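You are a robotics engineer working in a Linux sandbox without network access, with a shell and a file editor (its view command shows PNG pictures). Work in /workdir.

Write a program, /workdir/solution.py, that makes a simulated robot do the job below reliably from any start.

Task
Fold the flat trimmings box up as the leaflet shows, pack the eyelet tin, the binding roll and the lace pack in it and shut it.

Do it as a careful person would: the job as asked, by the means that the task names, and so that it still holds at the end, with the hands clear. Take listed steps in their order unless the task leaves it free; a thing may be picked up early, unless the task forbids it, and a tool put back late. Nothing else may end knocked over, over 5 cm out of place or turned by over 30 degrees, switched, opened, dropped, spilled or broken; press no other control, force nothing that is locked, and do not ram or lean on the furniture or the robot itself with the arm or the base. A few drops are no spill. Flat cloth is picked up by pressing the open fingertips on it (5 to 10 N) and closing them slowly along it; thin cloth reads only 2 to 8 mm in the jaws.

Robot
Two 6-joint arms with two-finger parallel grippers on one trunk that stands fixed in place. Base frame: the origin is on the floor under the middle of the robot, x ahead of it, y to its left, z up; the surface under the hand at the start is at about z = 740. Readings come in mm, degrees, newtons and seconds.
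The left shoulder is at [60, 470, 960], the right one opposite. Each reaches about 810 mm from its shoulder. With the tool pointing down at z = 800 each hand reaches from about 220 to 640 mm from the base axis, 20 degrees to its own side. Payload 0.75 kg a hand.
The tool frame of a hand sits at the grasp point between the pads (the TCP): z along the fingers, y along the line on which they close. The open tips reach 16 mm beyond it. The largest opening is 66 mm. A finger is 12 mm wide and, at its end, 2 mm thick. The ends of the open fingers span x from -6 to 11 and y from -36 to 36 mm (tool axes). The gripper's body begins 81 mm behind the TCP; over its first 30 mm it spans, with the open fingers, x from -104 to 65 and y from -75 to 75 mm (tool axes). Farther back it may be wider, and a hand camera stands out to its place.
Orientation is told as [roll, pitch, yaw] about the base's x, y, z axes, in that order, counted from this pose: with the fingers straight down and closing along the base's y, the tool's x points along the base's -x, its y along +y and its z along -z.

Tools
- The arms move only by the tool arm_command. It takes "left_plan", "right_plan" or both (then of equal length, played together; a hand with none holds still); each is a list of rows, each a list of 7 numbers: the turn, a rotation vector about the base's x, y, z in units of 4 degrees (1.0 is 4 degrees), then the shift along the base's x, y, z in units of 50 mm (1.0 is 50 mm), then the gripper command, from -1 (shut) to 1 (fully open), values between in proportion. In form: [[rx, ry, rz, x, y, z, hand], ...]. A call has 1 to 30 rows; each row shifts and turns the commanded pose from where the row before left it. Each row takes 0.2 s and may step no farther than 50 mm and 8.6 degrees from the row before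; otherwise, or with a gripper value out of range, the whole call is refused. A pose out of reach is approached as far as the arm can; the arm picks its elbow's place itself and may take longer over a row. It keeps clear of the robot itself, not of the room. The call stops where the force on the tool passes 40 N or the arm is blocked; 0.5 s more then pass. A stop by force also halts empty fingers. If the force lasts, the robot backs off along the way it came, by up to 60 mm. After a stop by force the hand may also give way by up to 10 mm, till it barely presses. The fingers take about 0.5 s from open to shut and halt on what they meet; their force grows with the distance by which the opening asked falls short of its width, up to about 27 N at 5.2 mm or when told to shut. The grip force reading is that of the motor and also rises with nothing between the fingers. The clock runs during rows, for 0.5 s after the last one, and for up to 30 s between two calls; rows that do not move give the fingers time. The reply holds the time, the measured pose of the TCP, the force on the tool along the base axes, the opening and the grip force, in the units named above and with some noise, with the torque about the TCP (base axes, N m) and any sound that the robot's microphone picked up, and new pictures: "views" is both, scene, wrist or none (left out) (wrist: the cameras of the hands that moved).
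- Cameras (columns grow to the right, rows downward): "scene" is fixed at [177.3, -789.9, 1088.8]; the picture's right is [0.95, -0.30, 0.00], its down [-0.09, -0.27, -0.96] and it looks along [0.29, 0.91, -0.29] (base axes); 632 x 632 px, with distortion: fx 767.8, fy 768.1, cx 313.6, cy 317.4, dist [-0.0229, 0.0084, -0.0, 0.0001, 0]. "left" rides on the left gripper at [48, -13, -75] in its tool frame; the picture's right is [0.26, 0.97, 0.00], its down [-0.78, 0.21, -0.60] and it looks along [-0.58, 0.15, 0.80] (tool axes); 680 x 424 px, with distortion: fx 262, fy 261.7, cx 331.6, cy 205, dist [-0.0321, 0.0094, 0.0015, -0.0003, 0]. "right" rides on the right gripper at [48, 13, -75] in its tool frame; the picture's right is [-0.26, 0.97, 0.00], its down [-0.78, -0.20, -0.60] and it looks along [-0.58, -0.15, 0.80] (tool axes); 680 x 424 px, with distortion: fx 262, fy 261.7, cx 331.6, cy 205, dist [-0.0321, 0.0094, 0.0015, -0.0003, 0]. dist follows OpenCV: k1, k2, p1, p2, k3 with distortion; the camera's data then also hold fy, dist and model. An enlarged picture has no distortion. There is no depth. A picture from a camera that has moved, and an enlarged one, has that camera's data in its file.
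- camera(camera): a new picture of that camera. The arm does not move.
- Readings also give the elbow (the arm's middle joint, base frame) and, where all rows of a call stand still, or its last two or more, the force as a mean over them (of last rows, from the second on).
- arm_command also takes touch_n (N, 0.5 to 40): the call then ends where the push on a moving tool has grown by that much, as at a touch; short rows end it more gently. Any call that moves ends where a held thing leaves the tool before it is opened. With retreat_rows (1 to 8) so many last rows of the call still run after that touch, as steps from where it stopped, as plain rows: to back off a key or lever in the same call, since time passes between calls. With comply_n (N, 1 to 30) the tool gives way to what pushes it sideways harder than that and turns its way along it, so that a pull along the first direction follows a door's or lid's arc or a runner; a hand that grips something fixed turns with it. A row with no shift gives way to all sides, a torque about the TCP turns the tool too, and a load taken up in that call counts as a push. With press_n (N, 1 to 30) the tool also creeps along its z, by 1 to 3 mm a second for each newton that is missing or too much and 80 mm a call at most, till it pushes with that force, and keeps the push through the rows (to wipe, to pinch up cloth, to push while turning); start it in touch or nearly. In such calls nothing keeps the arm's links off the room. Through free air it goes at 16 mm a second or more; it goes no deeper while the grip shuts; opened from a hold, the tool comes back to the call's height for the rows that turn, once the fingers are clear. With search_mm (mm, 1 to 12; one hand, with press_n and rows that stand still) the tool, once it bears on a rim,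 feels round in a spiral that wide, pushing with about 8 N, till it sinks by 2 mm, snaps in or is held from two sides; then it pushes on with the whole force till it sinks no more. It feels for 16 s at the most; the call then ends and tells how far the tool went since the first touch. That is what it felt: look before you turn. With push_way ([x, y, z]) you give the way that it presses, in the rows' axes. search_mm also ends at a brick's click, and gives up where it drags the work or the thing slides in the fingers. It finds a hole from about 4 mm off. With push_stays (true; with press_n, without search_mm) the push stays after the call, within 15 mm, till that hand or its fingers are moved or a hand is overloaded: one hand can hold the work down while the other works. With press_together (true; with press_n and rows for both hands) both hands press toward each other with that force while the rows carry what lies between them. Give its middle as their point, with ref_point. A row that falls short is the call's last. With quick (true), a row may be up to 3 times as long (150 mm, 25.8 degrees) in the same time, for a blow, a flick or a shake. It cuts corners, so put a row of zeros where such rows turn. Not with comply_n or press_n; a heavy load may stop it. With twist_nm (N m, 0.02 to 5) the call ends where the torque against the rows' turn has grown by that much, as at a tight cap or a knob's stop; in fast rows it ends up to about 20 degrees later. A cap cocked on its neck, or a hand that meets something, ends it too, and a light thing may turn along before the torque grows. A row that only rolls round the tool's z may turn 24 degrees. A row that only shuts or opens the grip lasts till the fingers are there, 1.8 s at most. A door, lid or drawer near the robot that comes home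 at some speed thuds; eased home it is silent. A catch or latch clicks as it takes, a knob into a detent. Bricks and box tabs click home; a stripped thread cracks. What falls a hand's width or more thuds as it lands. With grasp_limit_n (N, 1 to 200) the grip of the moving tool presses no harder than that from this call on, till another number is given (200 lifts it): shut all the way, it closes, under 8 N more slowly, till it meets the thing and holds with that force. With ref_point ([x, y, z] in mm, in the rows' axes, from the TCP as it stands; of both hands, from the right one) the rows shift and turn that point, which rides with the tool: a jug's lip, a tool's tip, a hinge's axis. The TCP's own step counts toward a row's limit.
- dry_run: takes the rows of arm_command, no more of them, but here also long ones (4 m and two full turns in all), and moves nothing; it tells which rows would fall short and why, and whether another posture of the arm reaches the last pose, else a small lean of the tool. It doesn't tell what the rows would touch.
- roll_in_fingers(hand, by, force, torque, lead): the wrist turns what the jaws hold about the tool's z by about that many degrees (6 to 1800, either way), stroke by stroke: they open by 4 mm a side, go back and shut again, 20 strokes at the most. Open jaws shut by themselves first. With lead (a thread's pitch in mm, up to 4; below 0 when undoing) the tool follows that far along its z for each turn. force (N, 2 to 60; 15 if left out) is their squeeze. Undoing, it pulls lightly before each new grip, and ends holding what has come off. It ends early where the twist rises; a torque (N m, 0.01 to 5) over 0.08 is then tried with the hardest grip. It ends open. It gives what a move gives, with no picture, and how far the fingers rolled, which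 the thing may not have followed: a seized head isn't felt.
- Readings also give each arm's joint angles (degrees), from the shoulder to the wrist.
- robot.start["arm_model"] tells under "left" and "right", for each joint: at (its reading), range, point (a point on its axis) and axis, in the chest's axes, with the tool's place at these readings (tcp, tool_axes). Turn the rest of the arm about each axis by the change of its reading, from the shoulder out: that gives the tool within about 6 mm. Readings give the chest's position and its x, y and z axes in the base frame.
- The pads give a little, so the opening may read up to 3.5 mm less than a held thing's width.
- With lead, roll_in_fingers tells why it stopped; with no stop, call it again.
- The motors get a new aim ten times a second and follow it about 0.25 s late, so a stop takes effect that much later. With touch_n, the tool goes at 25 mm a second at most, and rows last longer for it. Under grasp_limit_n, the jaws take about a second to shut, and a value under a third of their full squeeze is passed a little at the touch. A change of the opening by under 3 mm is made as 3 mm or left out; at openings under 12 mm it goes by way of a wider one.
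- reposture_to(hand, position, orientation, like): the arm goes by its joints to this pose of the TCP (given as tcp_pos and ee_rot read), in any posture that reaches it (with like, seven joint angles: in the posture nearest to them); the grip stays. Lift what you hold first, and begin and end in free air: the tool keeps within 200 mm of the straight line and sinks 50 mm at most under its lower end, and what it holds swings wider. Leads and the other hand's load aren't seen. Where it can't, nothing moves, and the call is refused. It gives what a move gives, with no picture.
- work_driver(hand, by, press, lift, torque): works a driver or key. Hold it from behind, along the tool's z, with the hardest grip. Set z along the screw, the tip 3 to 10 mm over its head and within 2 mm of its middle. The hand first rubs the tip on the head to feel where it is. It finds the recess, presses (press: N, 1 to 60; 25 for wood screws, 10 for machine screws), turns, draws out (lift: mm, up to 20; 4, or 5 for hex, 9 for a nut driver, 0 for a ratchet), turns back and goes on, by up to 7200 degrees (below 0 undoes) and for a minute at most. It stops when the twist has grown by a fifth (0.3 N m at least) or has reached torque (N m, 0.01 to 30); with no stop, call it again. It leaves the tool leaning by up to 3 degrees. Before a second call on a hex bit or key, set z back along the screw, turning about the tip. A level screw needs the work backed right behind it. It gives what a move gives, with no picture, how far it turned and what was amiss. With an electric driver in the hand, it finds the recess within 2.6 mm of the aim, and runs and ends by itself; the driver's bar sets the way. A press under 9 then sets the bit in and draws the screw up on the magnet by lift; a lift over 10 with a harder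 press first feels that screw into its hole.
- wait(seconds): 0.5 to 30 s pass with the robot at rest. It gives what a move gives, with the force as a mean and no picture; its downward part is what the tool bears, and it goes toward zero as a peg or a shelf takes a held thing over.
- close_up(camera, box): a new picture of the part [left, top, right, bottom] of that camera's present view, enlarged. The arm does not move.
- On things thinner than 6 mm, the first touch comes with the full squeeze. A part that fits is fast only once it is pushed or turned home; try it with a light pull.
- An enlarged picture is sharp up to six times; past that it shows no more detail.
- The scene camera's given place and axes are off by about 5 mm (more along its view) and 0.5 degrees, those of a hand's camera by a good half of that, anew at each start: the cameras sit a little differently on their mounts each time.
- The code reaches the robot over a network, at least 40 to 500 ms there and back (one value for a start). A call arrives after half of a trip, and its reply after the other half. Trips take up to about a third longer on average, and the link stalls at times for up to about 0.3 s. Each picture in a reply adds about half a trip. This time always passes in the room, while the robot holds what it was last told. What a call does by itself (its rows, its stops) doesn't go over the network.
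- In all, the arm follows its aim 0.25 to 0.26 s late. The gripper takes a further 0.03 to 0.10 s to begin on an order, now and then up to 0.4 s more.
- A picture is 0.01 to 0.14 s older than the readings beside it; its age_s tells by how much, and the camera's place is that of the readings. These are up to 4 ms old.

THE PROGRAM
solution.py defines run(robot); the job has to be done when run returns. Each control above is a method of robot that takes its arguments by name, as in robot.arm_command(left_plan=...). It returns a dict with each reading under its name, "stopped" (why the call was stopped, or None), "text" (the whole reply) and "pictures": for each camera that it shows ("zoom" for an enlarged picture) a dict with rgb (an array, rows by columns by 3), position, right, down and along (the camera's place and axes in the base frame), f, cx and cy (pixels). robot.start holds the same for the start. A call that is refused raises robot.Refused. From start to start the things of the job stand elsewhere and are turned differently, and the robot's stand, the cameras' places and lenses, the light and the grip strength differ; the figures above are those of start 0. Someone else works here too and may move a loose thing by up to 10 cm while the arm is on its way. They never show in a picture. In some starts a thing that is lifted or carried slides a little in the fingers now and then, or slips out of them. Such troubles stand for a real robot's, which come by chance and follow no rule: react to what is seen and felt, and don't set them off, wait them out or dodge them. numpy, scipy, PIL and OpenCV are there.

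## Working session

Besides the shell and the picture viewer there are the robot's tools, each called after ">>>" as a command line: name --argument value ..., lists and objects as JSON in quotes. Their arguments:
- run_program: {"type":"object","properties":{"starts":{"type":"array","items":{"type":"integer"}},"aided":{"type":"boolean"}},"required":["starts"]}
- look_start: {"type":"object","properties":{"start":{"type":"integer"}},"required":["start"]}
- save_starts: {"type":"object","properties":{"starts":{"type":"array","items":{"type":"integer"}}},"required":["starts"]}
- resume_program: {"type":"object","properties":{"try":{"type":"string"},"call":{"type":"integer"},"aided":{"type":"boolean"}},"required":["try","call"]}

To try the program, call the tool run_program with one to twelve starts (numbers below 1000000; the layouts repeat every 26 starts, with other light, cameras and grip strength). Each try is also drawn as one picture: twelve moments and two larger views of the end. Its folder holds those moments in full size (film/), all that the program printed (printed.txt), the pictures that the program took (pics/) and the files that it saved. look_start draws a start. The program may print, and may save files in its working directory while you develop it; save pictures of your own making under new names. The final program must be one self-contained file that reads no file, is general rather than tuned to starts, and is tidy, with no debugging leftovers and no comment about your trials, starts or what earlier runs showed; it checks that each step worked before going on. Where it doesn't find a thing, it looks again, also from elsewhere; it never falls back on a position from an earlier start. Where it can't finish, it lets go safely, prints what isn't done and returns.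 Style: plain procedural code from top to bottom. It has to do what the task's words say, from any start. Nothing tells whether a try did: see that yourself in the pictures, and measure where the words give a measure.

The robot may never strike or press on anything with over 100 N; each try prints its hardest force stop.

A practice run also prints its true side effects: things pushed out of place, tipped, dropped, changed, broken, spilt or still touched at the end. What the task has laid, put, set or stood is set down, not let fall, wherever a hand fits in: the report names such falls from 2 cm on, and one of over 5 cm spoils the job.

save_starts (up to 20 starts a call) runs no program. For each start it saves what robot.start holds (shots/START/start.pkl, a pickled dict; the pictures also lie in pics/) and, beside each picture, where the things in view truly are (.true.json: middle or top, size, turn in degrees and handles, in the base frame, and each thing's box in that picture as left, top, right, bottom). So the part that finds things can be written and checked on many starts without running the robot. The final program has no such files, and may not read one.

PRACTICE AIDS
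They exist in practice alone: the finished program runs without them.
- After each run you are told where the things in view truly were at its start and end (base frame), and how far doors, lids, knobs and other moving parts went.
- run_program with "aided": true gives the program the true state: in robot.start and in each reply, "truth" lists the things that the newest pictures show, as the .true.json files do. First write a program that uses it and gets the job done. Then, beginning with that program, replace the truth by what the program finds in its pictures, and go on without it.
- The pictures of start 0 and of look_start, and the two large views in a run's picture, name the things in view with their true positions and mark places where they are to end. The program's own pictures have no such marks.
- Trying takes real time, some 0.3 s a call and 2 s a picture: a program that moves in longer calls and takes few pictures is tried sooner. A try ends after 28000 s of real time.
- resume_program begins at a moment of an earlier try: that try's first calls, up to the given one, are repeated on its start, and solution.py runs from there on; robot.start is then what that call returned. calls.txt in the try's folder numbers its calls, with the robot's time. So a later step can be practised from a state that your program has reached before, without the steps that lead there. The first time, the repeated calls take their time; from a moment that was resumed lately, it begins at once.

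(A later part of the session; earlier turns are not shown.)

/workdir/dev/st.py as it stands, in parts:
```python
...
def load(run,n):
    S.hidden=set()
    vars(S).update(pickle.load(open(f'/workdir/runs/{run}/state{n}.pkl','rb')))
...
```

```bash
cd /workdir/runs; for s in 1 3 14; do echo "--- $s"; cut -c1-230 089_start$s/log.txt; done; ls 089_start1 | head -60 | tr '\n' ' '
```

```text
--- 1
45 blank agree 0.88 [468.3 48.3 -174.8] [0.3 0.3 0.2]
45 left joints:[1.1 -0.2 -0.1 -2.7 1.3 5.7] right joints:[1.1 0.1 -0.2 -2.5 -0.8 2.1] left camera:[-4.4 3.5 6. 0.2 0.1 0.2] right camera:[0.6 3.9 -0.9 -0.1 0.3 -0. ] scene camera:[9.6 5. -4. -0. -0.4 -0.3]
45 table 266.0 (-428.0 432.0) lace pack:[532.1 -277. -150.9] eyelet tin:[394.9 346. 50.4] binding roll:[464.5 264.5 -137.3]
48 == put the lace pack aside
48 aside lace pack [531.5 -279.1 -152.5] [480 -320 0] 65.8
48 grasp lace pack (0 0 -1 -62.5 90) 3.7
50 hover lace pack [531.5 -279.1 -152.5] [530.6 -276.9 -151.1] (529.0 -277.0 748.0)
56 took lace pack 27.0 [0.2 -0.9 -0. ]
64 set lace pack 27.0 [-0.8 -0.7 -0.5]
73 see agree 0.94 [468.3 47.9 -174.9] [0.3 -0.1 0.1]
73 == put the binding roll aside
73 aside binding roll [458.5 262.6 93. ] [465 290 0] 28.2
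73 grasp binding roll (0 0 1 -180 -180) 27.9
75 hover binding roll [458.5 262.6 93. ] [464. 263.7 -176.4] (467.0 263.0 748.0)
82 took binding roll 50.5 [0.1 1.6 -1.2]
91 set binding roll 50.5 [-0.7 0.4 -1.1]
107 see agree 0.95 [468. 48.2 -174.8] [-0. 0.2 0.2]
107 == move the box
138 doubts (front wall)
138 see agree 0.91 [442.3 20.1 -204.4] [0.3 -0.9 0.6]
138 == move the box
152 see agree 0.93 [423.4 32.8 -209.6] [-0.6 -0.2 0.4]
152 == fold the near side up
161 lift left 10 1 table -0.4 level 2.3 edge -0.0 behind 3.9
167 gaps (46.7 46.4 46.0 45.6 43.3 42.2)
172 doubts (front wall)
172 see agree 0.91 [423.4 33. -209.4] [-0.6 -0. 0.6] ns=15
172 == fold the near side up
172 hold_for (1 10 -1) (10 25 90)
201 bent near side 4.9 15.4 147.6
209 see agree 0.96 [423.8 32.3 -209.5] [-0.2 -0.7 0.5] ns=86 nbe=-13 nfe=-12
209 == fold the far side up
218 lift right 20 1 table 0.9 level 2.2 edge 0.0 behind 4.7
221 gaps (47.5 47.1 28.9)
226 see agree 0.94 [424.4 30.2 -209.6] [-0.6 -0.8 0.4]
226 == fold the far side up
235 lift right 20 1 table 1.2 level 1.4 edge -0.2 behind 4.7
241 gaps (46.7 41.0 41.0 40.7 40.7 40.3)
246 see agree 0.94 [423.8 29.1 -210.3] [-0.2 -0.9 0.7] fs=14
246 == fold the far side up
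246 hold_for (1 35 1) (-10 -45 90)
276 bent far side 5.5 17.5 150.5
284 see agree 0.96 [422.4 29.3 -211. ] [-0.6 -0.7 -0. ] fs=93 fbe=-40 ffe=-39
284 == fold the near back ear in
284 hold_for (14 5 1) (20 -45 90)
298 TROUBLE the panel doesn't give way
305 see agree 0.95 [423.3 29.5 -210.6] [0.3 -0.5 0.4] nbe=8
305 == fold the near back ear in
305 hold_for (20 5 1) (20 -45 90)
331 see agree 0.96 [440.1 47.7 -213.9] [0.1 -0.3 0.1] nbe=21
331 == fold the near back ear in
331 hold_for (20 15 1) (-10 -45 90)
354 see agree 0.92 [440.9 46.9 -214. ] [-0.1 -0.1 0. ] ns=73 nbe=86
354 == fold the far back ear in
354 hold_for (20 15 1) (-10 -45 90)
384 see agree 0.89 [440.1 47.8 -213.8] [0.1 -0.2 0.2] fs=82 fbe=89
384 == fold the far front ear in
384 choose ((-35 25 -1) (15 1)) 0.5
384 ear -35 25 -1 (15 1)
394 TROUBLE the panel doesn't give way
401 see agree 0.92 [443.2 45.8 -214.6] [0.2 -0.2 0.4] fs=90
401 == fold the far front ear in
404 == move the box
417 see agree 0.91 [426.7 28.2 -209.7] [-0.3 -0.8 0.3] wt=-4/0
417 ear -35 35 1 (15 1)
428 TROUBLE the panel doesn't give way
436 see agree 0.89 [435. 21.7 -211.2] [-0. -0.3 0.8] wt=-4/0
436 == fold the far front ear in
436 choose ((-35 25 -1) (15 1)) -0.8
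436 ear -35 25 -1 (15 1)
446 TROUBLE the panel doesn't give way
453 see agree 0.92 [442.9 17.7 -212.8] [-0.1 -0.3 0.2] wt=-3/0
453 == fold the far front ear in
456 == move the box
467 see agree 0.92 [427.3 29.9 -209.8] [0.3 -0.1 0.2] wt=-4/0
467 ear -35 35 1 (15 1)
478 TROUBLE the panel doesn't give way
486 see agree 0.86 [435.4 24.3 -211.3] [-0.6 -0.7 0.7] wt=-4/0
486 GAVE UP could not fold the far front ear in
--- 3
45 blank agree 0.89 [428.7 -72.1 6.8] [2.7 0.9 -0.2]
45 left joints:[0.1 0.4 -0.8 -0.3 0.7 -3.7] right joints:[0.1 0.3 -0.8 -0.3 0.6 0.7] left camera:[0.7 -2.6 -3.3 0.4 0.2 0.2] right camera:[5. 1.7 -2.6 0.3 0. 0. ] scene camera:[1.7 -5. 0.1 0.2 -0.3 0.4]
45 table 268.0 (-430.0 432.0) lace pack:[426.7 -354.5 152.3] eyelet tin:[522.2 303.4 -145.2] binding roll:[369.7 330.7 -169.8]
48 == move the box
67 doubts (front wall)
67 see agree 0.88 [434. -17.8 32.1] [2. 1.2 0.1]
67 == fold the near side up
67 choose (right -1 30 -1) 2.5
76 lift right 30 -1 table 0.3 level 1.0 edge 1.3 behind 4.3
82 gaps (47.3 46.9 46.5 46.1 45.6 42.1)
87 see agree 0.90 [434.5 -17.7 32. ] [2.5 1.3 0. ] ns=14
87 == fold the near side up
87 hold_for (1 10 -1) (10 25 90)
114 bent near side 5.4 12.9 147.1
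123 see agree 0.95 [435. -16.4 32.3] [3. 0.6 0.3] ns=87 nbe=-18 nfe=-16
123 == fold the far side up
132 lift left 20 1 table 0.8 level 1.4 edge -1.9 behind 4.7
138 gaps (47.0 46.1 40.5 40.3 40.2 40.0)
143 see agree 0.91 [434.3 -14.7 32.8] [2.3 1.3 -0.2] fs=11
143 == fold the far side up
143 hold_for (1 30 1) (-10 -45 90)
172 bent far side 4.5 15.0 147.5
180 see agree 0.90 [434.8 -13.7 33.4] [2.8 1.3 0.4] fs=93 fbe=-36 ffe=-35
180 == fold the near back ear in
180 hold_for (20 5 1) (20 -45 90)
208 see agree 0.91 [453.3 -31. 37.7] [3.3 1. -0.3] nbe=23
208 == fold the near back ear in
211 == move the box
224 see agree 0.89 [427.9 -30.5 30. ] [2.9 0.5 0. ]
224 hold_for (20 15 1) (-10 -45 90)
247 see agree 0.87 [428.4 -30.1 30.1] [2.4 0.9 0.1] wt=-3/0 ns=76 nbe=89
247 == fold the far back ear in
247 hold_for (20 15 1) (-10 -45 90)
277 see agree 0.87 [429.7 -28.7 30.2] [2.7 1.3 0.2] wt=-3/0 fs=82 fbe=92
277 == fold the far front ear in
277 choose ((-35 35 1) (15 1)) 1.9
277 ear -35 35 1 (15 1)
288 TROUBLE the panel doesn't give way
296 see agree 0.86 [439. -22.1 31.5] [3. 0.9 0.5] wt=-4/0 fs=90
296 == fold the far front ear in
296 choose ((-35 25 -1) (15 1)) -1.2
296 ear -35 25 -1 (15 1)
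305 TROUBLE the panel doesn't give way
312 see agree 0.85 [444.6 -16.8 32.7] [2.6 1.2 -0.3] wt=-4/0
312 == fold the far front ear in
315 == move the box
327 see agree 0.86 [429. -31.1 29.8] [3. 0.9 -0.2] wt=-4/0 iw=4/-0
327 ear -35 35 1 (15 1)
338 TROUBLE the panel doesn't give way
346 see agree 0.85 [436.1 -25.9 30.6] [3.1 1.1 -0.4] wt=-4/0 iw=4/-0
346 == fold the far front ear in
346 choose ((-35 35 1) (15 1)) -0.2
346 ear -35 35 1 (15 1)
357 TROUBLE the panel doesn't give way
365 see agree 0.86 [446.3 -20.3 32.1] [2.3 0.7 0.1] wt=-5/0 iw=4/-0
365 GAVE UP could not fold the far front ear in
--- 14
45 blank agree 0.86 [480.5 -143.7 18.9] [0.5 0.3 -0.1]
45 left joints:[-1.4 0.5 -0.6 3.7 -0.2 2.2] right joints:[-0.3 -0.3 0.3 0.6 -0.4 -2.9] left camera:[3.6 0.2 -3.8 -0. -0.1 0.1] right camera:[-1.8 -1.3 -0.6 0.1 0.3 0.1] scene camera:[-1.5 -3.1 4.3 -0.3 0.5 -0. ]
45 table 316.0 (-480.0 380.0) lace pack:[572.4 -346.5 -153. ] eyelet tin:[597.5 287.3 -145.9] binding roll:[503.9 169.7 58. ]
49 == put the binding roll aside
49 aside binding roll [503.9 169.7 58. ] [495 275 0] 120.6
49 grasp binding roll (0 0 1 -180 -180) 17.3
51 hover binding roll [503.9 169.7 58. ] [503.3 170.3 -168.1] (502.0 170.0 748.0)
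59 took binding roll 48.7 [-0.1 -0.1 -1. ]
67 set binding roll 48.7 [-0.3 0.2 -1. ]
83 see agree 0.90 [480.5 -143.6 18.8] [0.5 0.4 -0.2]
83 == move the box
108 see agree 0.88 [422. -13.3 31.4] [1. 0.7 -0.6]
108 == move the box
120 see agree 0.87 [427.7 -33.6 29.2] [0.7 0.4 0.2]
120 == fold the near side up
128 lift right 20 1 table 1.7 level 1.6 edge 0.5 behind 4.7
134 gaps (47.6 47.3 46.9 45.9 43.1 41.3)
139 doubts (front wall)
139 see agree 0.86 [434.6 -44.1 24. ] [1.6 0.9 0. ] ns=14
139 == fold the near side up
139 hold_for (1 10 -1) (10 25 90)
168 bent near side 7.8 16.8 147.9
176 see agree 0.91 [434.3 -42.2 24.3] [1.3 0.8 0.3] ns=88 nbe=-20 nfe=-19
176 == fold the far side up
185 lift left 25 1 table 0.1 level 1.7 edge -0.4 behind 5.1
187 gaps (47.3 18.8)
192 see agree 0.89 [433.3 -38.4 24.9] [1.3 0.6 -0.1]
192 == fold the far side up
201 lift left 20 -1 table -0.5 level 1.6 edge 0.1 behind 5.2
204 gaps (47.6 47.2 18.8)
209 see agree 0.90 [433.4 -33.8 25.6] [1.4 0.2 -0.4]
209 == fold the far side up
218 lift left 20 1 table 0.1 level 1.9 edge -0.3 behind 4.5
221 gaps (44.9 44.7 15.5)
226 see agree 0.90 [432.5 -30.1 26.3] [1.5 0.9 0.3]
226 == fold the far side up
234 lift left 20 1 table 0.2 level 1.5 edge -0.1 behind 4.4
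237 gaps (43.0 42.8 25.8)
242 see agree 0.90 [432.3 -29. 26.5] [1.3 0. -0.5]
242 == fold the far side up
251 lift left 20 1 table -0.0 level 2.2 edge 0.8 behind 4.3
257 gaps (41.6 41.3 41.2 40.7 40.0 40.0)
262 see agree 0.88 [432.2 -25.1 26.1] [1.2 0.9 0.1] fs=14
262 == fold the far side up
262 choose ((1 35 -1) (-10 -45 90)) 0.5
262 hold_for (1 35 -1) (-10 -45 90)
291 bent far side 4.6 15.1 147.9
300 see agree 0.88 [432. -24.2 26.7] [1. 0.8 -0.3] fs=92 fbe=-37 ffe=-37
300 == fold the near back ear in
300 hold_for (20 15 1) (-10 -45 90)
326 see agree 0.84 [433. -23.6 26.8] [1. 0.4 -0.2] ns=75 nbe=91
326 == fold the far back ear in
326 hold_for (20 15 1) (-10 -45 90)
356 see agree 0.86 [433.3 -23.2 26.8] [1.3 0.8 -0.2] fs=81 fbe=88
356 == fold the far front ear in
356 ear -35 35 1 (15 1)
367 TROUBLE the panel doesn't give way
375 see agree 0.85 [440.9 -18.5 28.1] [0.9 0.5 0.1] fs=89
375 == fold the far front ear in
375 choose ((-35 35 1) (15 1)) -0.9
375 ear -35 35 1 (15 1)
385 TROUBLE the panel doesn't give way
386 unreachable [31. 43.7 54.8 41.6 43. 174.7] [31. 45.9 57.5 45.6 39.5 169.4] (let_go park travel move)
394 see agree 0.85 [448. -12.4 29.1] [1. 0.6 0.1]
394 == fold the far front ear in
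397 == move the box
408 see agree 0.82 [426.9 -31. 30. ] [0.9 -0. -0. ]
408 ear -35 35 1 (15 1)
419 TROUBLE the panel doesn't give way
427 see agree 0.81 [432.7 -26.7 31.3] [0.7 0.3 0.3]
427 == fold the far front ear in
427 choose ((-35 25 -1) (15 1)) 0.6
427 ear -35 25 -1 (15 1)
436 TROUBLE the panel doesn't give way
443 see agree 0.82 [439.2 -22.2 32.4] [1.2 0.8 -0.6] wt=-3/0
443 GAVE UP could not fold the far front ear in
calls.txt film film.png log.txt pics printed.txt solution.py state107.pkl state138.pkl state152.pkl state172.pkl state209.pkl state226.pkl state246.pkl state284.pkl state305.pkl state331.pkl state354.pkl state384.pkl state401.pkl state417.pkl state436.pkl state45.pkl state453.pkl state467.pkl state486.pkl state73.pkl views107.pkl views138.pkl views152.pkl views172.pkl views209.pkl views226.pkl views246.pkl views284.pkl views305.pkl views331.pkl views354.pkl views384.pkl views401.pkl views417.pkl views436.pkl views453.pkl views467.pkl views486.pkl views73.pkl 
```

```bash
cd /workdir/runs; sed -n 276,292p 089_start3/calls.txt | cut -c1-260; ls 089_start3/film; for s in 0 2; do echo "--- $s"; cut -c1-200 089_start$s/log.txt; done
```

```text
276 601.0 s close_up
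277 601.7 s close_up
278 607.5 s arm_command
279 608.7 s arm_command
280 609.8 s arm_command
281 611.9 s arm_command
282 613.6 s arm_command
283 620.7 s arm_command
284 622.2 s arm_command
285 624.4 s arm_command
286 625.9 s arm_command
287 627.2 s arm_command
288 628.4 s arm_command
289 631.9 s arm_command
290 638.9 s arm_command
291 641.0 s arm_command
292 644.4 s arm_command
00_0s.png
01_44s.png
02_72s.png
03_116s.png
04_146s.png
05_203s.png
06_259s.png
07_360s.png
08_447s.png
09_601s.png
10_692s.png
11_813s.png
--- 0
45 blank agree 0.88 [455.2 24.3 34.9] [-0.8 3.3 -0.1]
45 left joints:[1. -0.1 0. -1.9 0.7 -0.7] right joints:[-1. -0.3 0.1 3.4 0.2 -2.4] left camera:[-1.4 -1.3 3.8 0.4 0.3 0. ] right camera:[3.5 0.3 -6. -0.1 0.2 -0.1] scene camera:[-4.7 -8.9 -1.8 -0.1 -0
45 table 266.0 (-378.0 482.0) lace pack:[426.7 -291.2 143.4] eyelet tin:[454.7 385.5 139.6] binding roll:[566.7 347.5 100.7]
48 == move the box
66 see agree 0.92 [420. -44.6 30. ] [0. 2.4 -0. ]
66 == move the box
78 see agree 0.92 [428.3 -27.6 30.8] [-0.7 3.4 -0.2]
78 == fold the near side up
88 lift right 25 1 table 1.2 level 1.4 edge 1.0 behind 3.1
91 gaps (46.1 42.5 0.0)
96 see agree 0.91 [417.1 -44.5 27.5] [0.1 2.5 0.5]
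96 == fold the near side up
105 lift right 0 1 table 0.8 level 2.2 edge -0.7 behind 4.3
111 gaps (47.1 46.8 46.3 45.8 42.1 40.1)
116 see agree 0.89 [417.7 -17.5 44.3] [-0.3 2.5 0.3] ns=14
116 == fold the near side up
116 hold_for (1 20 -1) (30 45 90)
145 bent near side 5.5 14.5 148.7
154 see agree 0.93 [418.7 -15.2 45.1] [-0.3 2.8 0.1] ns=86 nbe=-13 nfe=-13
154 == fold the far side up
163 lift left 10 1 table 0.2 level 1.5 edge -0.6 behind 5.3
169 gaps (48.2 47.9 47.4 46.9 41.5 40.3)
174 see agree 0.91 [418.3 -14.5 45.2] [-0.7 3.5 0.2] fs=14
174 == fold the far side up
174 hold_for (1 10 1) (-10 -45 90)
203 bent far side 4.3 14.8 147.1
211 see agree 0.92 [417.5 -14.5 45.7] [-0.5 3.5 0.7] fs=88 fbe=-15 ffe=-14
211 == fold the near back ear in
214 == move the box
223 see agree 0.93 [425.5 -30.3 30.1] [-0.5 2.7 0.1]
223 hold_for (20 5 1) (20 -45 90)
249 see agree 0.94 [425.5 -30.5 30.2] [-0.5 2.5 0.2] ns=75 nbe=91
249 == fold the far back ear in
249 hold_for (20 15 1) (-10 -45 90)
277 see agree 0.91 [425. -30.7 30.1] [0. 3.3 0.1] fs=76 fbe=87
277 == fold the far front ear in
277 ear -30 15 -1 (15 -1)
306 see agree 0.93 [425.1 -30.5 30. ] [0.1 3.5 0. ] fs=88 ffe=86
306 == fold the near front ear in
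306 ear -20 15 1 (20 1)
335 see agree 0.93 [426.9 -28.3 30.4] [-0.1 2.7 0.4] ns=87 nfe=88
335 == lock the front wall
344 lift right 20 1 table 1.7 level 0.8 edge 0.1 behind 5.1
350 gaps (52.6 52.1 51.5 46.5 44.9 44.4)
355 see agree 0.91 [427.1 -28.4 30.5] [0.1 3.6 0.5] wt=13/6 iw=-0/8
355 == lock the front wall
394 doubts (near front ear far front ear)
394 see agree 0.84 [426.7 -26.9 30.8] [-0.3 3.1 -0.2] fw=91 wt=88 iw=92 nfe=97/90
397 == move the box
411 see agree 0.92 [488.1 -80.1 30.5] [0.1 2.9 0.5]
411 == fold the near wing up
418 lift left 0 1 table 0.4 level 2.4 edge -0.7 behind 7.2
420 gaps (41.9 9.8)
425 see agree 0.90 [485.2 -79.4 30.5] [0.2 3.6 0.5]
425 == fold the near wing up
434 lift left 0 1 table 0.3 level 2.5 edge -0.3 behind 5.4
437 gaps (40.1 34.9 0.0)
442 see agree 0.90 [480.4 -81.3 30.8] [0.4 3.7 -0.2]
442 == fold the near wing up
449 lift left 0 1 table 0.3 level 2.3 edge -0.9 behind 7.5
451 gaps (42.4 22.9)
456 see agree 0.90 [479.8 -81.6 30.8] [-0.2 3.4 -0.2]
456 == fold the near wing up
465 lift left 0 1 table 0.2 level 2.8 edge -0.6 behind 7.2
471 gaps (41.9 41.5 41.0 40.3 32.3 32.2)
476 see agree 0.90 [479.4 -81.2 30.7] [0.4 3.8 -0.3] nwg=14
476 == fold the near wing up
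476 hold_for (-1 35 1) (30 200 0)
501 bent near wing 2.5 2.5 166.9
510 see agree 0.90 [479.5 -81.3 30.7] [-0.5 3.7 -0.3] nwg=99
510 == fold the far wing up
519 lift left 0 1 table 0.4 level 1.8 edge -1.3 behind 5.3
521 gaps (40.1 17.4)
526 see agree 0.90 [480.8 -79.2 30.7] [-0.2 3.8 0.7]
526 == fold the far wing up
533 lift left 0 1 table 0.1 level 2.2 edge -0.9 behind 6.7
535 gaps (41.5 11.3)
540 see agree 0.91 [482.8 -76.3 30.6] [-0.2 2.7 0.6]
540 == fold the far wing up
549 lift left 0 1 table 0.3 level 2.3 edge -0.7 behind 6.0
552 gaps (40.9 30.7 0.0)
557 see agree 0.90 [485. -73.7 30. ] [-0. 3.3 0. ]
557 == fold the far wing up
566 lift left 0 1 table 0.4 level 2.0 edge -0.5 behind 5.2
568 gaps (40.1 17.8)
573 see agree 0.90 [486.5 -70. 29.9] [-0.5 3. -0.1]
573 == fold the far wing up
582 lift left 0 1 table 0.2 level 2.3 edge -1.0 behind 6.0
584 gaps (40.9 3.2)
589 see agree 0.92 [488.7 -63.8 29.5] [-0.3 3.2 0.5]
589 == fold the far wing up
597 lift left 0 1 table -0.0 level 2.5 edge -0.8 behind 6.0
600 gaps (40.8 35.6 0.0)
605 see agree 0.95 [491.5 -59.4 29.1] [-0.5 3.6 0.1]
605 == fold the far wing up
614 lift left 0 1 table 0.3 level 2.1 edge -0.6 behind 6.7
616 gaps (41.5 18.6)
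621 see agree 0.95 [493. -56.9 29. ] [-0. 3.1 -0. ]
621 GAVE UP could not fold the far wing up
--- 2
45 blank agree 0.88 [367.3 11.3 159.5] [-0.7 2.3 0.5]
45 left joints:[1.6 -0.5 0.5 -2.5 1.9 0.8] right joints:[-0.3 -0.3 0.5 2.3 -1.8 0.7] left camera:[0.1 0.7 -1.8 -0. -0. 0.1] right camera:[2.6 2. -4. -0. 0.5 -0.1] scene camera:[-6.9 2.5 3. -0.1 -0. -0
45 table 214.0 (-476.0 384.0) lace pack:[408.8 -314.6 -148.9] eyelet tin:[614.5 259.8 100.4] binding roll:[407.8 294.9 74.9]
48 == move the box
66 see agree 0.92 [437.6 34.1 147.4] [-0.4 4.1 0.4]
66 == move the box
78 see agree 0.93 [422.6 29.6 150.2] [-0.4 3.6 0.2]
78 == fold the near side up
87 lift left 20 1 table 0.6 level 1.5 edge 0.9 behind 4.3
93 gaps (47.2 46.8 46.4 45.7 42.7 40.2)
98 doubts (front wall)
98 see agree 0.89 [422.3 30.7 150.5] [-0.7 3.7 0.5] ns=15
98 == fold the near side up
98 hold_for (1 10 -1) (10 25 90)
128 bent near side 5.8 16.3 147.8
136 see agree 0.96 [422.7 30. 150.4] [-0.3 3. 0.4] ns=87 nbe=-15 nfe=-15
136 == fold the far side up
143 lift right 20 1 table 0.6 level 1.3 edge 0.0 behind 5.2
146 gaps (48.1 47.8 27.8)
151 see agree 0.95 [424.6 27.5 150.1] [-0.4 3.5 0.1]
151 == fold the far side up
160 lift right 20 1 table 0.4 level 1.6 edge -0.1 behind 4.6
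166 gaps (46.7 42.4 41.0 40.6 40.2 40.0)
171 see agree 0.94 [423.7 26.6 149.6] [-1.3 3.6 0.6] fs=14
171 == fold the far side up
171 hold_for (1 35 1) (-10 -45 90)
200 bent far side 4.8 15.3 149.2
208 see agree 0.89 [424.1 25.5 149. ] [-0.9 3.5 1. ] fs=94 fbe=-39 ffe=-39
208 == fold the near back ear in
208 hold_for (20 5 1) (20 -45 90)
236 see agree 0.88 [441.8 39.7 146.4] [-1.2 3.7 0.4] nbe=19
236 == fold the near back ear in
236 hold_for (20 15 1) (-10 -45 90)
260 see agree 0.87 [441.8 39.9 146.4] [-1.2 3.9 0.4] ns=75 nbe=89
260 == fold the far back ear in
260 hold_for (20 15 1) (-10 -45 90)
290 see agree 0.89 [441.3 40.6 146.6] [-0.7 3.6 0.6] fs=82 fbe=89
290 == fold the far front ear in
290 choose ((-35 25 1) (15 1)) -0.1
290 ear -35 25 1 (15 1)
301 TROUBLE the panel doesn't give way
309 see agree 0.89 [450.3 35.5 144.7] [-0.7 4.5 0.7] fs=91
309 == fold the far front ear in
312 == move the box
323 see agree 0.83 [426.1 31. 149.5] [-0.9 4. 0.5]
323 choose ((-35 35 1) (15 1)) 1.9
323 ear -35 35 1 (15 1)
334 TROUBLE the panel doesn't give way
342 see agree 0.86 [433.9 25.7 148.3] [-1.1 3.7 0.3]
342 == fold the far front ear in
342 choose ((-35 25 -1) (15 1)) -0.9
342 ear -35 25 -1 (15 1)
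352 TROUBLE the panel doesn't give way
359 see agree 0.90 [440.3 21.9 146.9] [-0.7 3.9 0.9]
359 == fold the far front ear in
359 choose ((-35 5 -1) (15 -1)) -3.0
359 ear -35 5 -1 (15 -1)
390 see agree 0.91 [439.8 22.3 146.9] [-1.2 4.3 0.9] ffe=86
390 == fold the near front ear in
390 choose ((20 35 -1) (20 1)) 0.4
390 ear 20 35 -1 (20 1)
420 see agree 0.91 [440.5 22.5 147.6] [-0.5 3.5 0.6] ns=88 nfe=93
420 == lock the front wall
429 lift left 20 1 table 1.2 level 0.8 edge -0.8 behind 5.9
435 gaps (53.5 52.8 52.3 45.8 44.6 44.8)
440 see agree 0.88 [440.4 22.9 147.6] [-0.6 3.9 0.6] wt=11/5 iw=-1/6
440 == lock the front wall
479 doubts (near front ear)
479 see agree 0.88 [441.3 22.4 147.1] [-0.7 3.4 1.1] fw=89 wt=87 iw=91 nfe=86/90 ffe=85/90
482 == move the box
496 see agree 0.91 [489.3 80.5 149.9] [-1.7 4.5 0.9]
496 == fold the near wing up
504 lift right 0 1 table 0.5 level 2.7 edge -0.9 behind 6.1
510 gaps (41.0 40.6 40.1 39.5 33.7 32.4)
515 see agree 0.90 [489.9 81. 149.8] [-1.1 4. 0.8] nwg=14
515 == fold the near wing up
515 choose ((-1 35 -1) (30 200 0)) 3.0
515 hold_for (-1 35 -1) (30 200 0)
538 bent near wing 4.8 4.8 162.5
546 see agree 0.88 [490. 80.3 149.9] [-1. 4.3 0.9] nwg=94
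546 == fold the far wing up
553 lift right 0 1 table 0.3 level 2.4 edge -0.1 behind 5.7
556 gaps (40.6 40.1 17.0)
561 see agree 0.88 [492. 77.4 150. ] [-1. 4.4 1. ]
561 == fold the far wing up
568 lift right 0 1 table 0.2 level 2.5 edge -1.0 behind 5.7
574 gaps (40.6 40.1 39.7 32.6 32.3 32.2)
579 see agree 0.86 [492.1 77. 149.7] [-0.9 4. 0.7] fwg=15
579 == fold the far wing up
579 hold_for (1 10 1) (-15 150 0)
603 bent far wing 3.3 3.3 163.7
611 see agree 0.86 [491.5 77.4 149.3] [-1.5 4.4 0.3] fwg=96
611 == fold the flap up
618 lift right 20 1 table 0.4 level 2.4 edge 2.1 behind 4.5
624 gaps (38.8 38.4 38.0 37.4 34.9 32.5)
629 see agree 0.84 [489.6 75.9 149.5] [-1.4 3.9 0.5] fl=17
629 == fold the flap up
629 hold_for (1 10 -1) (0 155 90)
649 bent flap 2.1 2.1 114.4
657 see agree 0.83 [489.5 77.3 149.6] [-1.5 4.3 0.6] fl=61
660 == move the box
673 see agree 0.83 [420.1 26.5 149.9] [-0.9 3.5 0.9]
673 == raise the back wall
687 see agree 0.82 [420.4 28.9 149.2] [-0.6 2.9 0.2] bw=18 fl=53/58
687 == raise the back wall
699 see agree 0.86 [421.1 30.1 149.1] [-0.9 3.1 0.1] bw=37 fl=54/58
702 == pack the lace pack
702 grasp lace pack (10 -8 -1 -58.8 59.1) 5.5
702 grasp lace pack (10 -8 -1 -58.8 59.1) 5.5
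704 hover lace pack [408.7 -314.2 -148.8] [408.3 -313.2 -148.5] (406.0 -317.0 748.0)
710 took lace pack 28.0 [-0.9 0.2 -0.9]
719 set lace pack 28.0 [-0.9 0.2 -0.2]
724 see agree 0.86 [421. 30.1 149.1] [-1. 3.1 0.1] fl=55/58
724 == pack the eyelet tin
724 choose (20 0 -1 -0.9 -30.9) 1.4
724 grasp eyelet tin (20 0 -1 -0.9 -30.9) 1.4
724 choose (20 0 -1 -0.9 -30.9) 1.4
724 grasp eyelet tin (20 0 -1 -0.9 -30.9) 1.4
726 hover eyelet tin [614.8 258.8 -137.5] [613.6 258.3 -152.6] (617.0 252.0 748.0)
727 STOP stopped in row 4 (left hand): the force on the tool passed its limit at 40 N (the readings are from after the stop); the commanded pose is now the measured one ()
727 TROUBLE stopped in row 4 (left hand): the force on the tool passed its limit at 40 N (the readings are from after the stop); the commanded pose is now the measured one
734 see agree 0.59 [420.7 29.9 148.9] [-1.3 2.9 -0.1]
734 == pack the eyelet tin
734 choose (20 0 -1 -1.1 -31.1) 1.4
734 grasp eyelet tin (20 0 -1 -1.1 -31.1) 1.4
734 choose (20 0 -1 -1.1 -31.1) 1.4
734 grasp eyelet tin (20 0 -1 -1.1 -31.1) 1.4
736 hover eyelet tin [614.5 258.7 -153.6] [595.8 260.4 -177.1] (617.0 252.0 748.0)
736 choose (20 0 -1 -16.1 -31.1) 1.4
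736 grasp eyelet tin (20 0 -1 -16.1 -31.1) 1.4
738 hover eyelet tin [595.8 260.4 -177.1] [596.3 260.4 -146.1] (617.0 252.0 748.0)
740 STOP stopped in row 1 (left hand): the force on the tool passed its limit at 50 N (the readings are from after the stop); the commanded pose is now the measured one ()
740 TROUBLE stopped in row 1 (left hand): the force on the tool passed its limit at 50 N (the readings are from after the stop); the commanded pose is now the measured one
747 see agree 0.86 [420.9 30.1 149.1] [-1.1 3.1 0.1] fl=55/58
747 == pack the eyelet tin
747 choose (20 0 -1 -0.9 -30.9) 1.5
747 grasp eyelet tin (20 0 -1 -0.9 -30.9) 1.5
747 choose (20 0 -1 -0.9 -30.9) 1.5
747 grasp eyelet tin (20 0 -1 -0.9 -30.9) 1.5
749 hover eyelet tin [614.5 258.6 -150.7] [613.1 258.4 67.9] (617.0 252.0 748.0)
750 STOP stopped in row 4 (left hand): the force on the tool passed its limit at 40 N (the readings are from after the stop); the commanded pose is now the measured one ()
750 TROUBLE stopped in row 4 (left hand): the force on the tool passed its limit at 40 N (the readings are from after the stop); the commanded pose is now the measured one
757 see agree 0.59 [420.6 30. 149. ] [-1.4 3. -0. ]
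757 == pack the eyelet tin
757 choose (20 0 -1 -1.0 -31.0) 1.4
757 grasp eyelet tin (20 0 -1 -1.0 -31.0) 1.4
757 choose (20 0 -1 -1.0 -31.0) 1.4
757 grasp eyelet tin (20 0 -1 -1.0 -31.0) 1.4
759 hover eyelet tin [614.5 258.8 -144. ] [596. 260.3 -172.2] (617.0 252.0 748.0)
759 choose (20 0 -1 -16.0 -31.0) 1.4
759 grasp eyelet tin (20 0 -1 -16.0 -31.0) 1.4
761 hover eyelet tin [596. 260.3 -172.2] [596.5 260.5 -147.7] (617.0 252.0 748.0)
763 STOP stopped in row 1 (left hand): the force on the tool passed its limit at 46 N (the readings are from after the stop); the commanded pose is now the measured one ()
763 TROUBLE stopped in row 1 (left hand): the force on the tool passed its limit at 46 N (the readings are from after the stop); the commanded pose is now the measured one
770 see agree 0.87 [421. 30.2 149.1] [-1. 3.2 0.1]
770 == pack the eyelet tin
770 choose (20 0 -1 -0.9 -30.9) 1.4
770 grasp eyelet tin (20 0 -1 -0.9 -30.9) 1.4
770 choose (20 0 -1 -0.9 -30.9) 1.4
770 grasp eyelet tin (20 0 -1 -0.9 -30.9) 1.4
772 hover eyelet tin [614.1 258.8 68.4] [613.4 258.3 171.8] (617.0 252.0 748.0)
773 STOP stopped in row 4 (left hand): the force on the tool passed its limit at 40 N (the readings are from after the stop); the commanded pose is now the measured one ()
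773 TROUBLE stopped in row 4 (left hand): the force on the tool passed its limit at 40 N (the readings are from after the stop); the commanded pose is now the measured one
780 see agree 0.58 [420.6 30. 149. ] [-1.4 3. -0. ]
780 GAVE UP could not pack the eyelet tin
```

```bash
cd /workdir/runs; for s in 8 10 13; do echo "--- $s"; cut -c1-200 089_start$s/log.txt; done; ls 089_start2/film; sed -n 724,742p 089_start2/calls.txt
```

```text
--- 8
45 blank agree 0.86 [448.2 151.6 -176. ] [0.2 -0.4 -0. ]
45 left joints:[-1.4 0.1 -0.1 3.6 -0.8 2. ] right joints:[1. 0.1 -0.1 -2.9 -0.6 -0.2] left camera:[-0.5 0.7 -2. 0. -0.1 0.3] right camera:[-2.7 2.7 -0.8 0.1 0.1 0. ] scene camera:[-2. 11.2 -1.1 -0.2 0
45 table 314.0 (-330.0 530.0) lace pack:[659. -202.5 55.7] eyelet tin:[514.1 417.3 151.9] binding roll:[418.4 370.6 163.2]
49 == move the box
77 see agree 0.83 [433.5 6.6 -214.3] [-0.5 -0.4 -0.3]
77 == move the box
91 see agree 0.86 [426.6 34.9 -209.4] [-0.4 -1.1 -0.4]
91 == fold the near side up
98 lift left 10 1 table 1.6 level 2.4 edge -0.4 behind 3.5
104 gaps (46.2 45.9 45.6 45.1 41.3 41.3)
109 see agree 0.85 [441.4 67.4 -197.1] [0.4 -1.6 -0.1] ns=14
109 == fold the near side up
109 hold_for (1 0 -1) (10 25 90)
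138 bent near side 4.9 15.4 147.4
146 see agree 0.91 [442.1 67.4 -197.4] [0.1 -0.6 -0.4] ns=87 nbe=-13 nfe=-13
146 == fold the far side up
146 choose (right 1 30 -1) -3.3
146 unreachable [37.2 69.6 30.3 28.5 60.3 138.4] [37.2 66.9 29.8 27.8 63.2 139.9] (start_crease lift_edge travel move)
146 TROUBLE the right hand can't reach that
151 see agree 0.90 [442.4 67. -197.4] [0.4 -1. -0.4]
151 == fold the far side up
151 choose (right 1 30 -1) -3.2
151 unreachable [37.1 69.6 30.3 28.5 60.3 138.3] [37.1 66.9 29.8 27.8 63.2 139.9] (start_crease lift_edge travel move)
151 TROUBLE the right hand can't reach that
156 see agree 0.90 [442.2 67.1 -197.4] [0.2 -0.9 -0.4]
156 == fold the far side up
156 choose (right 1 30 -1) -3.3
156 unreachable [37.2 69.6 30.3 28.5 60.3 138.3] [37.2 66.9 29.8 27.8 63.2 139.8] (start_crease lift_edge travel move)
156 TROUBLE the right hand can't reach that
161 see agree 0.91 [442.3 67. -197.4] [0.3 -1. -0.4]
161 == fold the far side up
161 choose (right 1 30 -1) -3.3
161 unreachable [37.2 69.6 30.3 28.5 60.3 138.3] [37.2 66.9 29.8 27.8 63.2 139.8] (start_crease lift_edge travel move)
161 TROUBLE the right hand can't reach that
166 see agree 0.91 [442.2 67.2 -197.4] [0.2 -0.8 -0.4]
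166 == fold the far side up
166 choose (right 1 30 -1) -3.3
166 unreachable [37.2 69.6 30.2 28.5 60.3 138.3] [37.2 66.9 29.8 27.8 63.2 139.9] (start_crease lift_edge travel move)
166 TROUBLE the right hand can't reach that
171 see agree 0.91 [442.2 67.2 -197.4] [0.2 -0.8 -0.4]
171 == fold the far side up
171 choose (right 1 30 -1) -3.3
171 unreachable [37.2 69.7 30.2 28.5 60.4 138.3] [37.2 67. 29.7 27.8 63.2 139.8] (start_crease lift_edge travel move)
171 TROUBLE the right hand can't reach that
176 see agree 0.91 [442.3 67.1 -197.4] [0.3 -0.9 -0.4]
176 == fold the far side up
176 choose (right 1 30 -1) -3.2
176 unreachable [37.2 69.6 30.3 28.5 60.3 138.3] [37.2 66.9 29.8 27.8 63.2 139.9] (start_crease lift_edge travel move)
176 TROUBLE the right hand can't reach that
181 see agree 0.91 [442.2 67. -197.4] [0.2 -1. -0.4]
181 GAVE UP could not fold the far side up
--- 10
45 blank agree 0.85 [422.8 32.1 -166.1] [2.8 1.1 -0.1]
45 left joints:[-0.3 -0.1 0.3 1.1 -1.3 0.1] right joints:[-0.7 -0.4 0.5 2.4 -1.5 -3.1] left camera:[0.1 0.7 2.2 0.1 0.3 0. ] right camera:[-1.7 0.6 4.6 0.1 0.4 -0. ] scene camera:[-0.9 2.4 4.8 0.6 0. 
45 table 268.0 (-528.0 332.0) lace pack:[512.3 -343.3 143. ] eyelet tin:[461.1 248.4 69.3] binding roll:[612.1 141.8 146.1]
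48 == put the eyelet tin aside
48 aside eyelet tin [460.4 248.9 85.3] [510 275 0] 92.2
48 grasp eyelet tin (0 0 1 -180 -180) 21.8
50 hover eyelet tin [460.4 248.9 85.3] [461.2 248.6 -156.9] (458.0 246.0 748.0)
57 TROUBLE a finger has come down on the eyelet tin
62 see agree 0.92 [422.7 32.2 -166. ] [2.7 1.2 -0. ]
62 == put the eyelet tin aside
62 aside eyelet tin [461.2 248.6 -156.9] [510 275 0] 91.6
62 grasp eyelet tin (0 0 1 -180 -180) 21.8
64 hover eyelet tin [461.2 248.6 -156.9] [517.4 255.2 -158.1] (514.0 253.0 748.0)
64 grasp eyelet tin (0 0 1 -180 -180) 21.8
66 hover eyelet tin [517.4 255.2 -158.1] [517.5 255.5 -155.2] (514.0 253.0 748.0)
74 took eyelet tin 49.8 [-0.3 0.3 -0.8]
82 set eyelet tin 49.8 [-1.1 0.2 -1.1]
90 see agree 0.91 [422.6 32.2 -166. ] [2.6 1.2 -0. ]
90 == put the binding roll aside
90 aside binding roll [613.3 140.7 83.1] [345 275 0] 300.0
90 grasp binding roll (20 0 1 30 0) 3.1
92 hover binding roll [613.3 140.7 83.1] [612.2 140.9 68.8] (609.0 140.0 748.0)
100 took binding roll 49.2 [1.3 -1. 2.8]
108 set binding roll 48.8 [0.1 0.1 2.7]
116 see agree 0.90 [422.7 32.3 -166. ] [2.7 1.3 -0. ]
116 == move the box
143 see agree 0.92 [460. 19.7 -199.8] [3. 1.7 0.2]
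143 == move the box
160 see agree 0.90 [425.3 30.6 -208.4] [3.3 1.6 -0.4]
160 == fold the near side up
169 lift left 10 -1 table -0.1 level 1.5 edge -0.8 behind 4.7
175 gaps (47.5 47.2 46.9 45.5 41.2 41.2)
176 STOP stopped in row 2 (left hand): the force on the tool passed its limit at 40 N (the readings are from after the stop); the commanded pose is now the measured one ()
176 TROUBLE stopped in row 2 (left hand): the force on the tool passed its limit at 40 N (the readings are from after the stop); the commanded pose is now the measured one
177 unreachable [-40.9 52.9 33.4 -20.2 125.6 -110.6] [-40.9 52.9 35.9 -19.6 123.2 -109.7] (let_go park travel move)
178 unreachable [-40.1 58.6 28.1 -19.8 126.3 -109.5] [-40.1 59.7 28.6 -19.5 125. -109.1] (let_go park travel move)
178 unreachable [-39.9 66.6 22.7 -19.6 125.5 -108.9] [-40. 64.5 27.2 -19. 122.7 -107.9] (fold_up repeat let_go move)
178 unreachable [-40.1 58.6 28.1 -19.8 126.3 -109.5] [-40.1 59.7 28.6 -19.5 125. -109.1] (see park travel move)
178 unreachable [-39.9 66.6 22.7 -19.6 125.5 -108.9] [-40. 64.5 27.2 -19. 122.7 -107.9] (<module> run let_go move)
178 unreachable [-39.9 66.6 22.7 -19.6 125.5 -108.9] [-40. 64.5 27.2 -19. 122.7 -107.9] (<module> run let_go move)
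178 unreachable [-39.9 66.6 22.7 -19.6 125.5 -108.9] [-40. 64.5 27.2 -19. 122.7 -107.9] (<module> run let_go move)
178 GAVE UP the left hand can't reach that
--- 13
45 blank agree 0.90 [373.3 -15. -33.6] [4.3 1. 0.4]
45 left joints:[1. -0. -0.3 -2.6 -0.1 2.2] right joints:[1.2 -0. 0.1 -2.8 -2. -2. ] left camera:[0.5 -2.8 -3.6 -0.2 -0.2 0.1] right camera:[-1. -3. 1.7 -0.1 0.4 -0. ] scene camera:[ 3.5 -10.3 -4.8 -0.
45 table 304.0 (-428.0 432.0) lace pack:[445.9 -302.4 158.5] eyelet tin:[535. 289.9 119.9]
76 GAVE UP the binding roll was not found
00_0s.png
01_54s.png
02_108s.png
03_175s.png
04_283s.png
05_440s.png
06_606s.png
07_763s.png
08_943s.png
09_1157s.png
10_1392s.png
11_1614s.png
724 1464.4 s close_up
725 1474.2 s arm_command
726 1474.4 s camera
727 1476.4 s arm_command
728 1479.1 s arm_command
729 1480.9 s arm_command
730 1485.8 s reposture_to
731 1491.0 s arm_command
732 1491.3 s close_up
733 1491.8 s close_up
734 1492.2 s close_up
735 1501.7 s arm_command
736 1501.9 s camera
737 1506.6 s arm_command
738 1506.9 s camera
739 1508.7 s arm_command
740 1509.7 s arm_command
741 1512.4 s arm_command
742 1514.2 s arm_command
```

View /workdir/runs/089_start2/film.png

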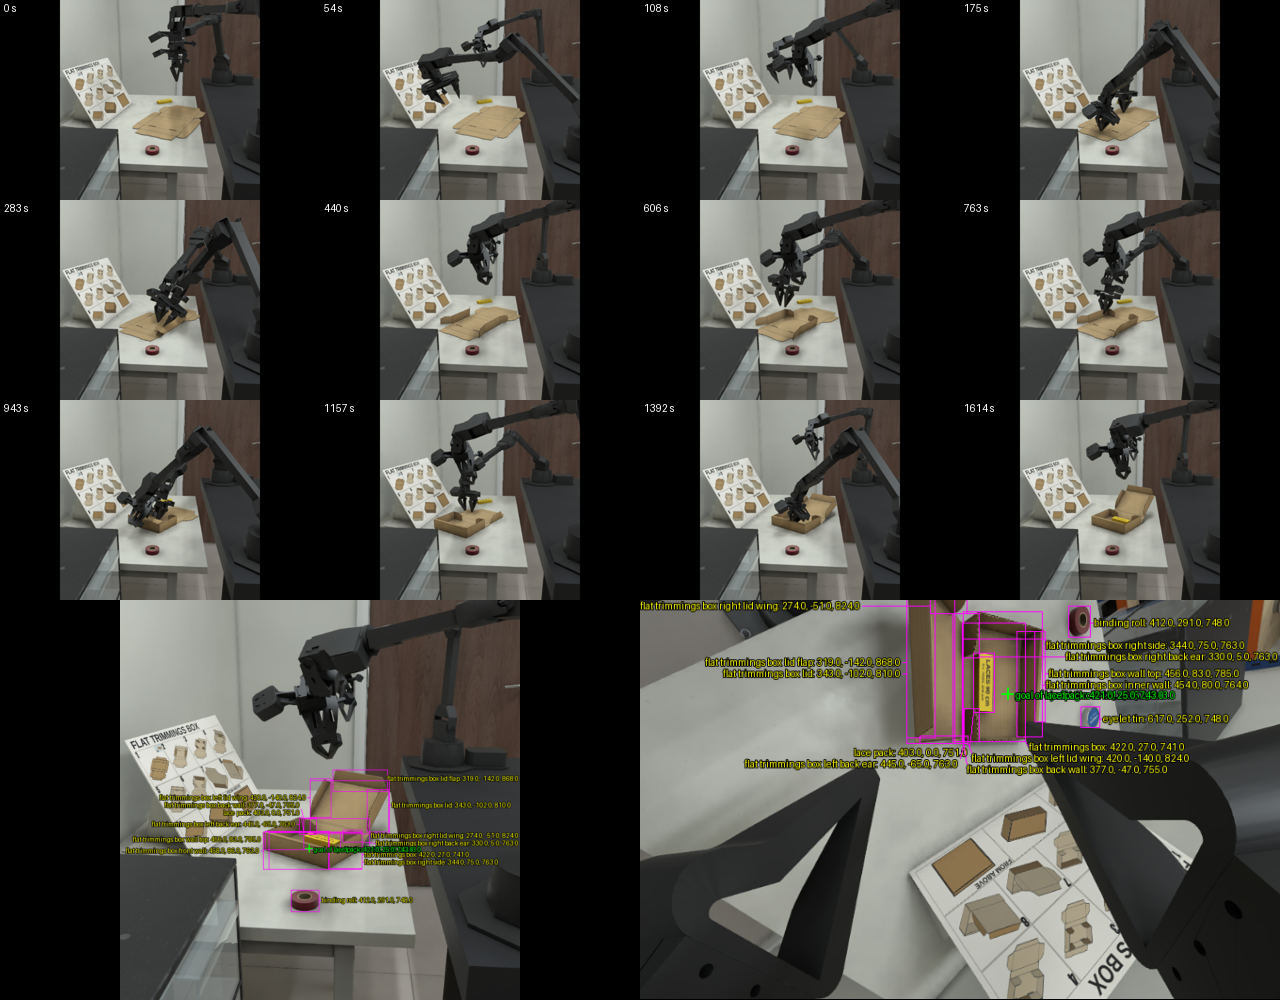

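```bash
cd /workdir/dev; ls ../shots; cat > /tmp/a.py <<'E'
import cv2,numpy as np,glob,json
ims=[]
for i in range(16):
    im=cv2.imread(glob.glob(f'/workdir/shots/{i}/pics/*scene.png')[0]); im=cv2.resize(im,(400,400),interpolation=cv2.INTER_AREA)
    cv2.putText(im,str(i),(5,25),0,0.9,(0,0,255),2); ims.append(im)
cv2.imwrite('/tmp/m.png',np.vstack([np.hstack(ims[i:i+4]) for i in range(0,16,4)]))
for i in range(16):
    T={x['name']:x for f in glob.glob(f'/workdir/shots/{i}/pics/*.true.json') for x in json.load(open(f))['things']}
    print(i,{n:[round(v) for v in t['centre'][:2]] for n,t in T.items() if 'trimmings box ' not in n})
E
python3 /tmp/a.py
```

```text
0
1
10
11
12
13
14
15
2
3
4
5
6
7
8
9
0 {'flat trimmings box': [456, 21], 'eyelet tin': [456, 381], 'binding roll': [567, 344], 'lace pack': [427, -292]}
1 {'flat trimmings box': [468, 48], 'eyelet tin': [398, 343], 'binding roll': [467, 263], 'lace pack': [529, -277]}
2 {'flat trimmings box': [368, 9], 'eyelet tin': [617, 252], 'binding roll': [412, 291], 'lace pack': [406, -317]}
3 {'flat trimmings box': [426, -73], 'eyelet tin': [518, 302], 'binding roll': [367, 329], 'lace pack': [424, -354]}
4 {'flat trimmings box': [416, 110], 'eyelet tin': [353, 347], 'binding roll': [553, 292], 'lace pack': [410, -364]}
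5 {'flat trimmings box': [447, 36], 'eyelet tin': [424, 238], 'binding roll': [542, 286], 'lace pack': [494, -308]}
6 {'flat trimmings box': [407, 105], 'eyelet tin': [625, 258], 'binding roll': [557, 379], 'lace pack': [448, -272]}
7 {'flat trimmings box': [485, -57], 'eyelet tin': [415, 290], 'binding roll': [636, 310], 'lace pack': [358, -322]}
8 {'flat trimmings box': [448, 152], 'eyelet tin': [513, 417], 'binding roll': [417, 370], 'lace pack': [659, -201]}
9 {'flat trimmings box': [427, 142], 'eyelet tin': [509, 352], 'binding roll': [628, 211], 'lace pack': [460, -325]}
10 {'flat trimmings box': [420, 31], 'eyelet tin': [458, 246], 'binding roll': [609, 140], 'lace pack': [509, -344]}
11 {'flat trimmings box': [432, -6], 'eyelet tin': [339, 248], 'binding roll': [578, 341], 'lace pack': [563, -360]}
12 {'flat trimmings box': [473, -41], 'eyelet tin': [585, 226], 'binding roll': [534, 325], 'lace pack': [640, -329]}
13 {'flat trimmings box': [369, -16], 'eyelet tin': [531, 287], 'binding roll': [290, 377], 'lace pack': [440, -303]}
14 {'flat trimmings box': [480, -144], 'eyelet tin': [595, 287], 'binding roll': [502, 170], 'lace pack': [572, -345]}
15 {'flat trimmings box': [474, -16], 'eyelet tin': [379, 342], 'binding roll': [629, 287], 'lace pack': [426, -299]}
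```

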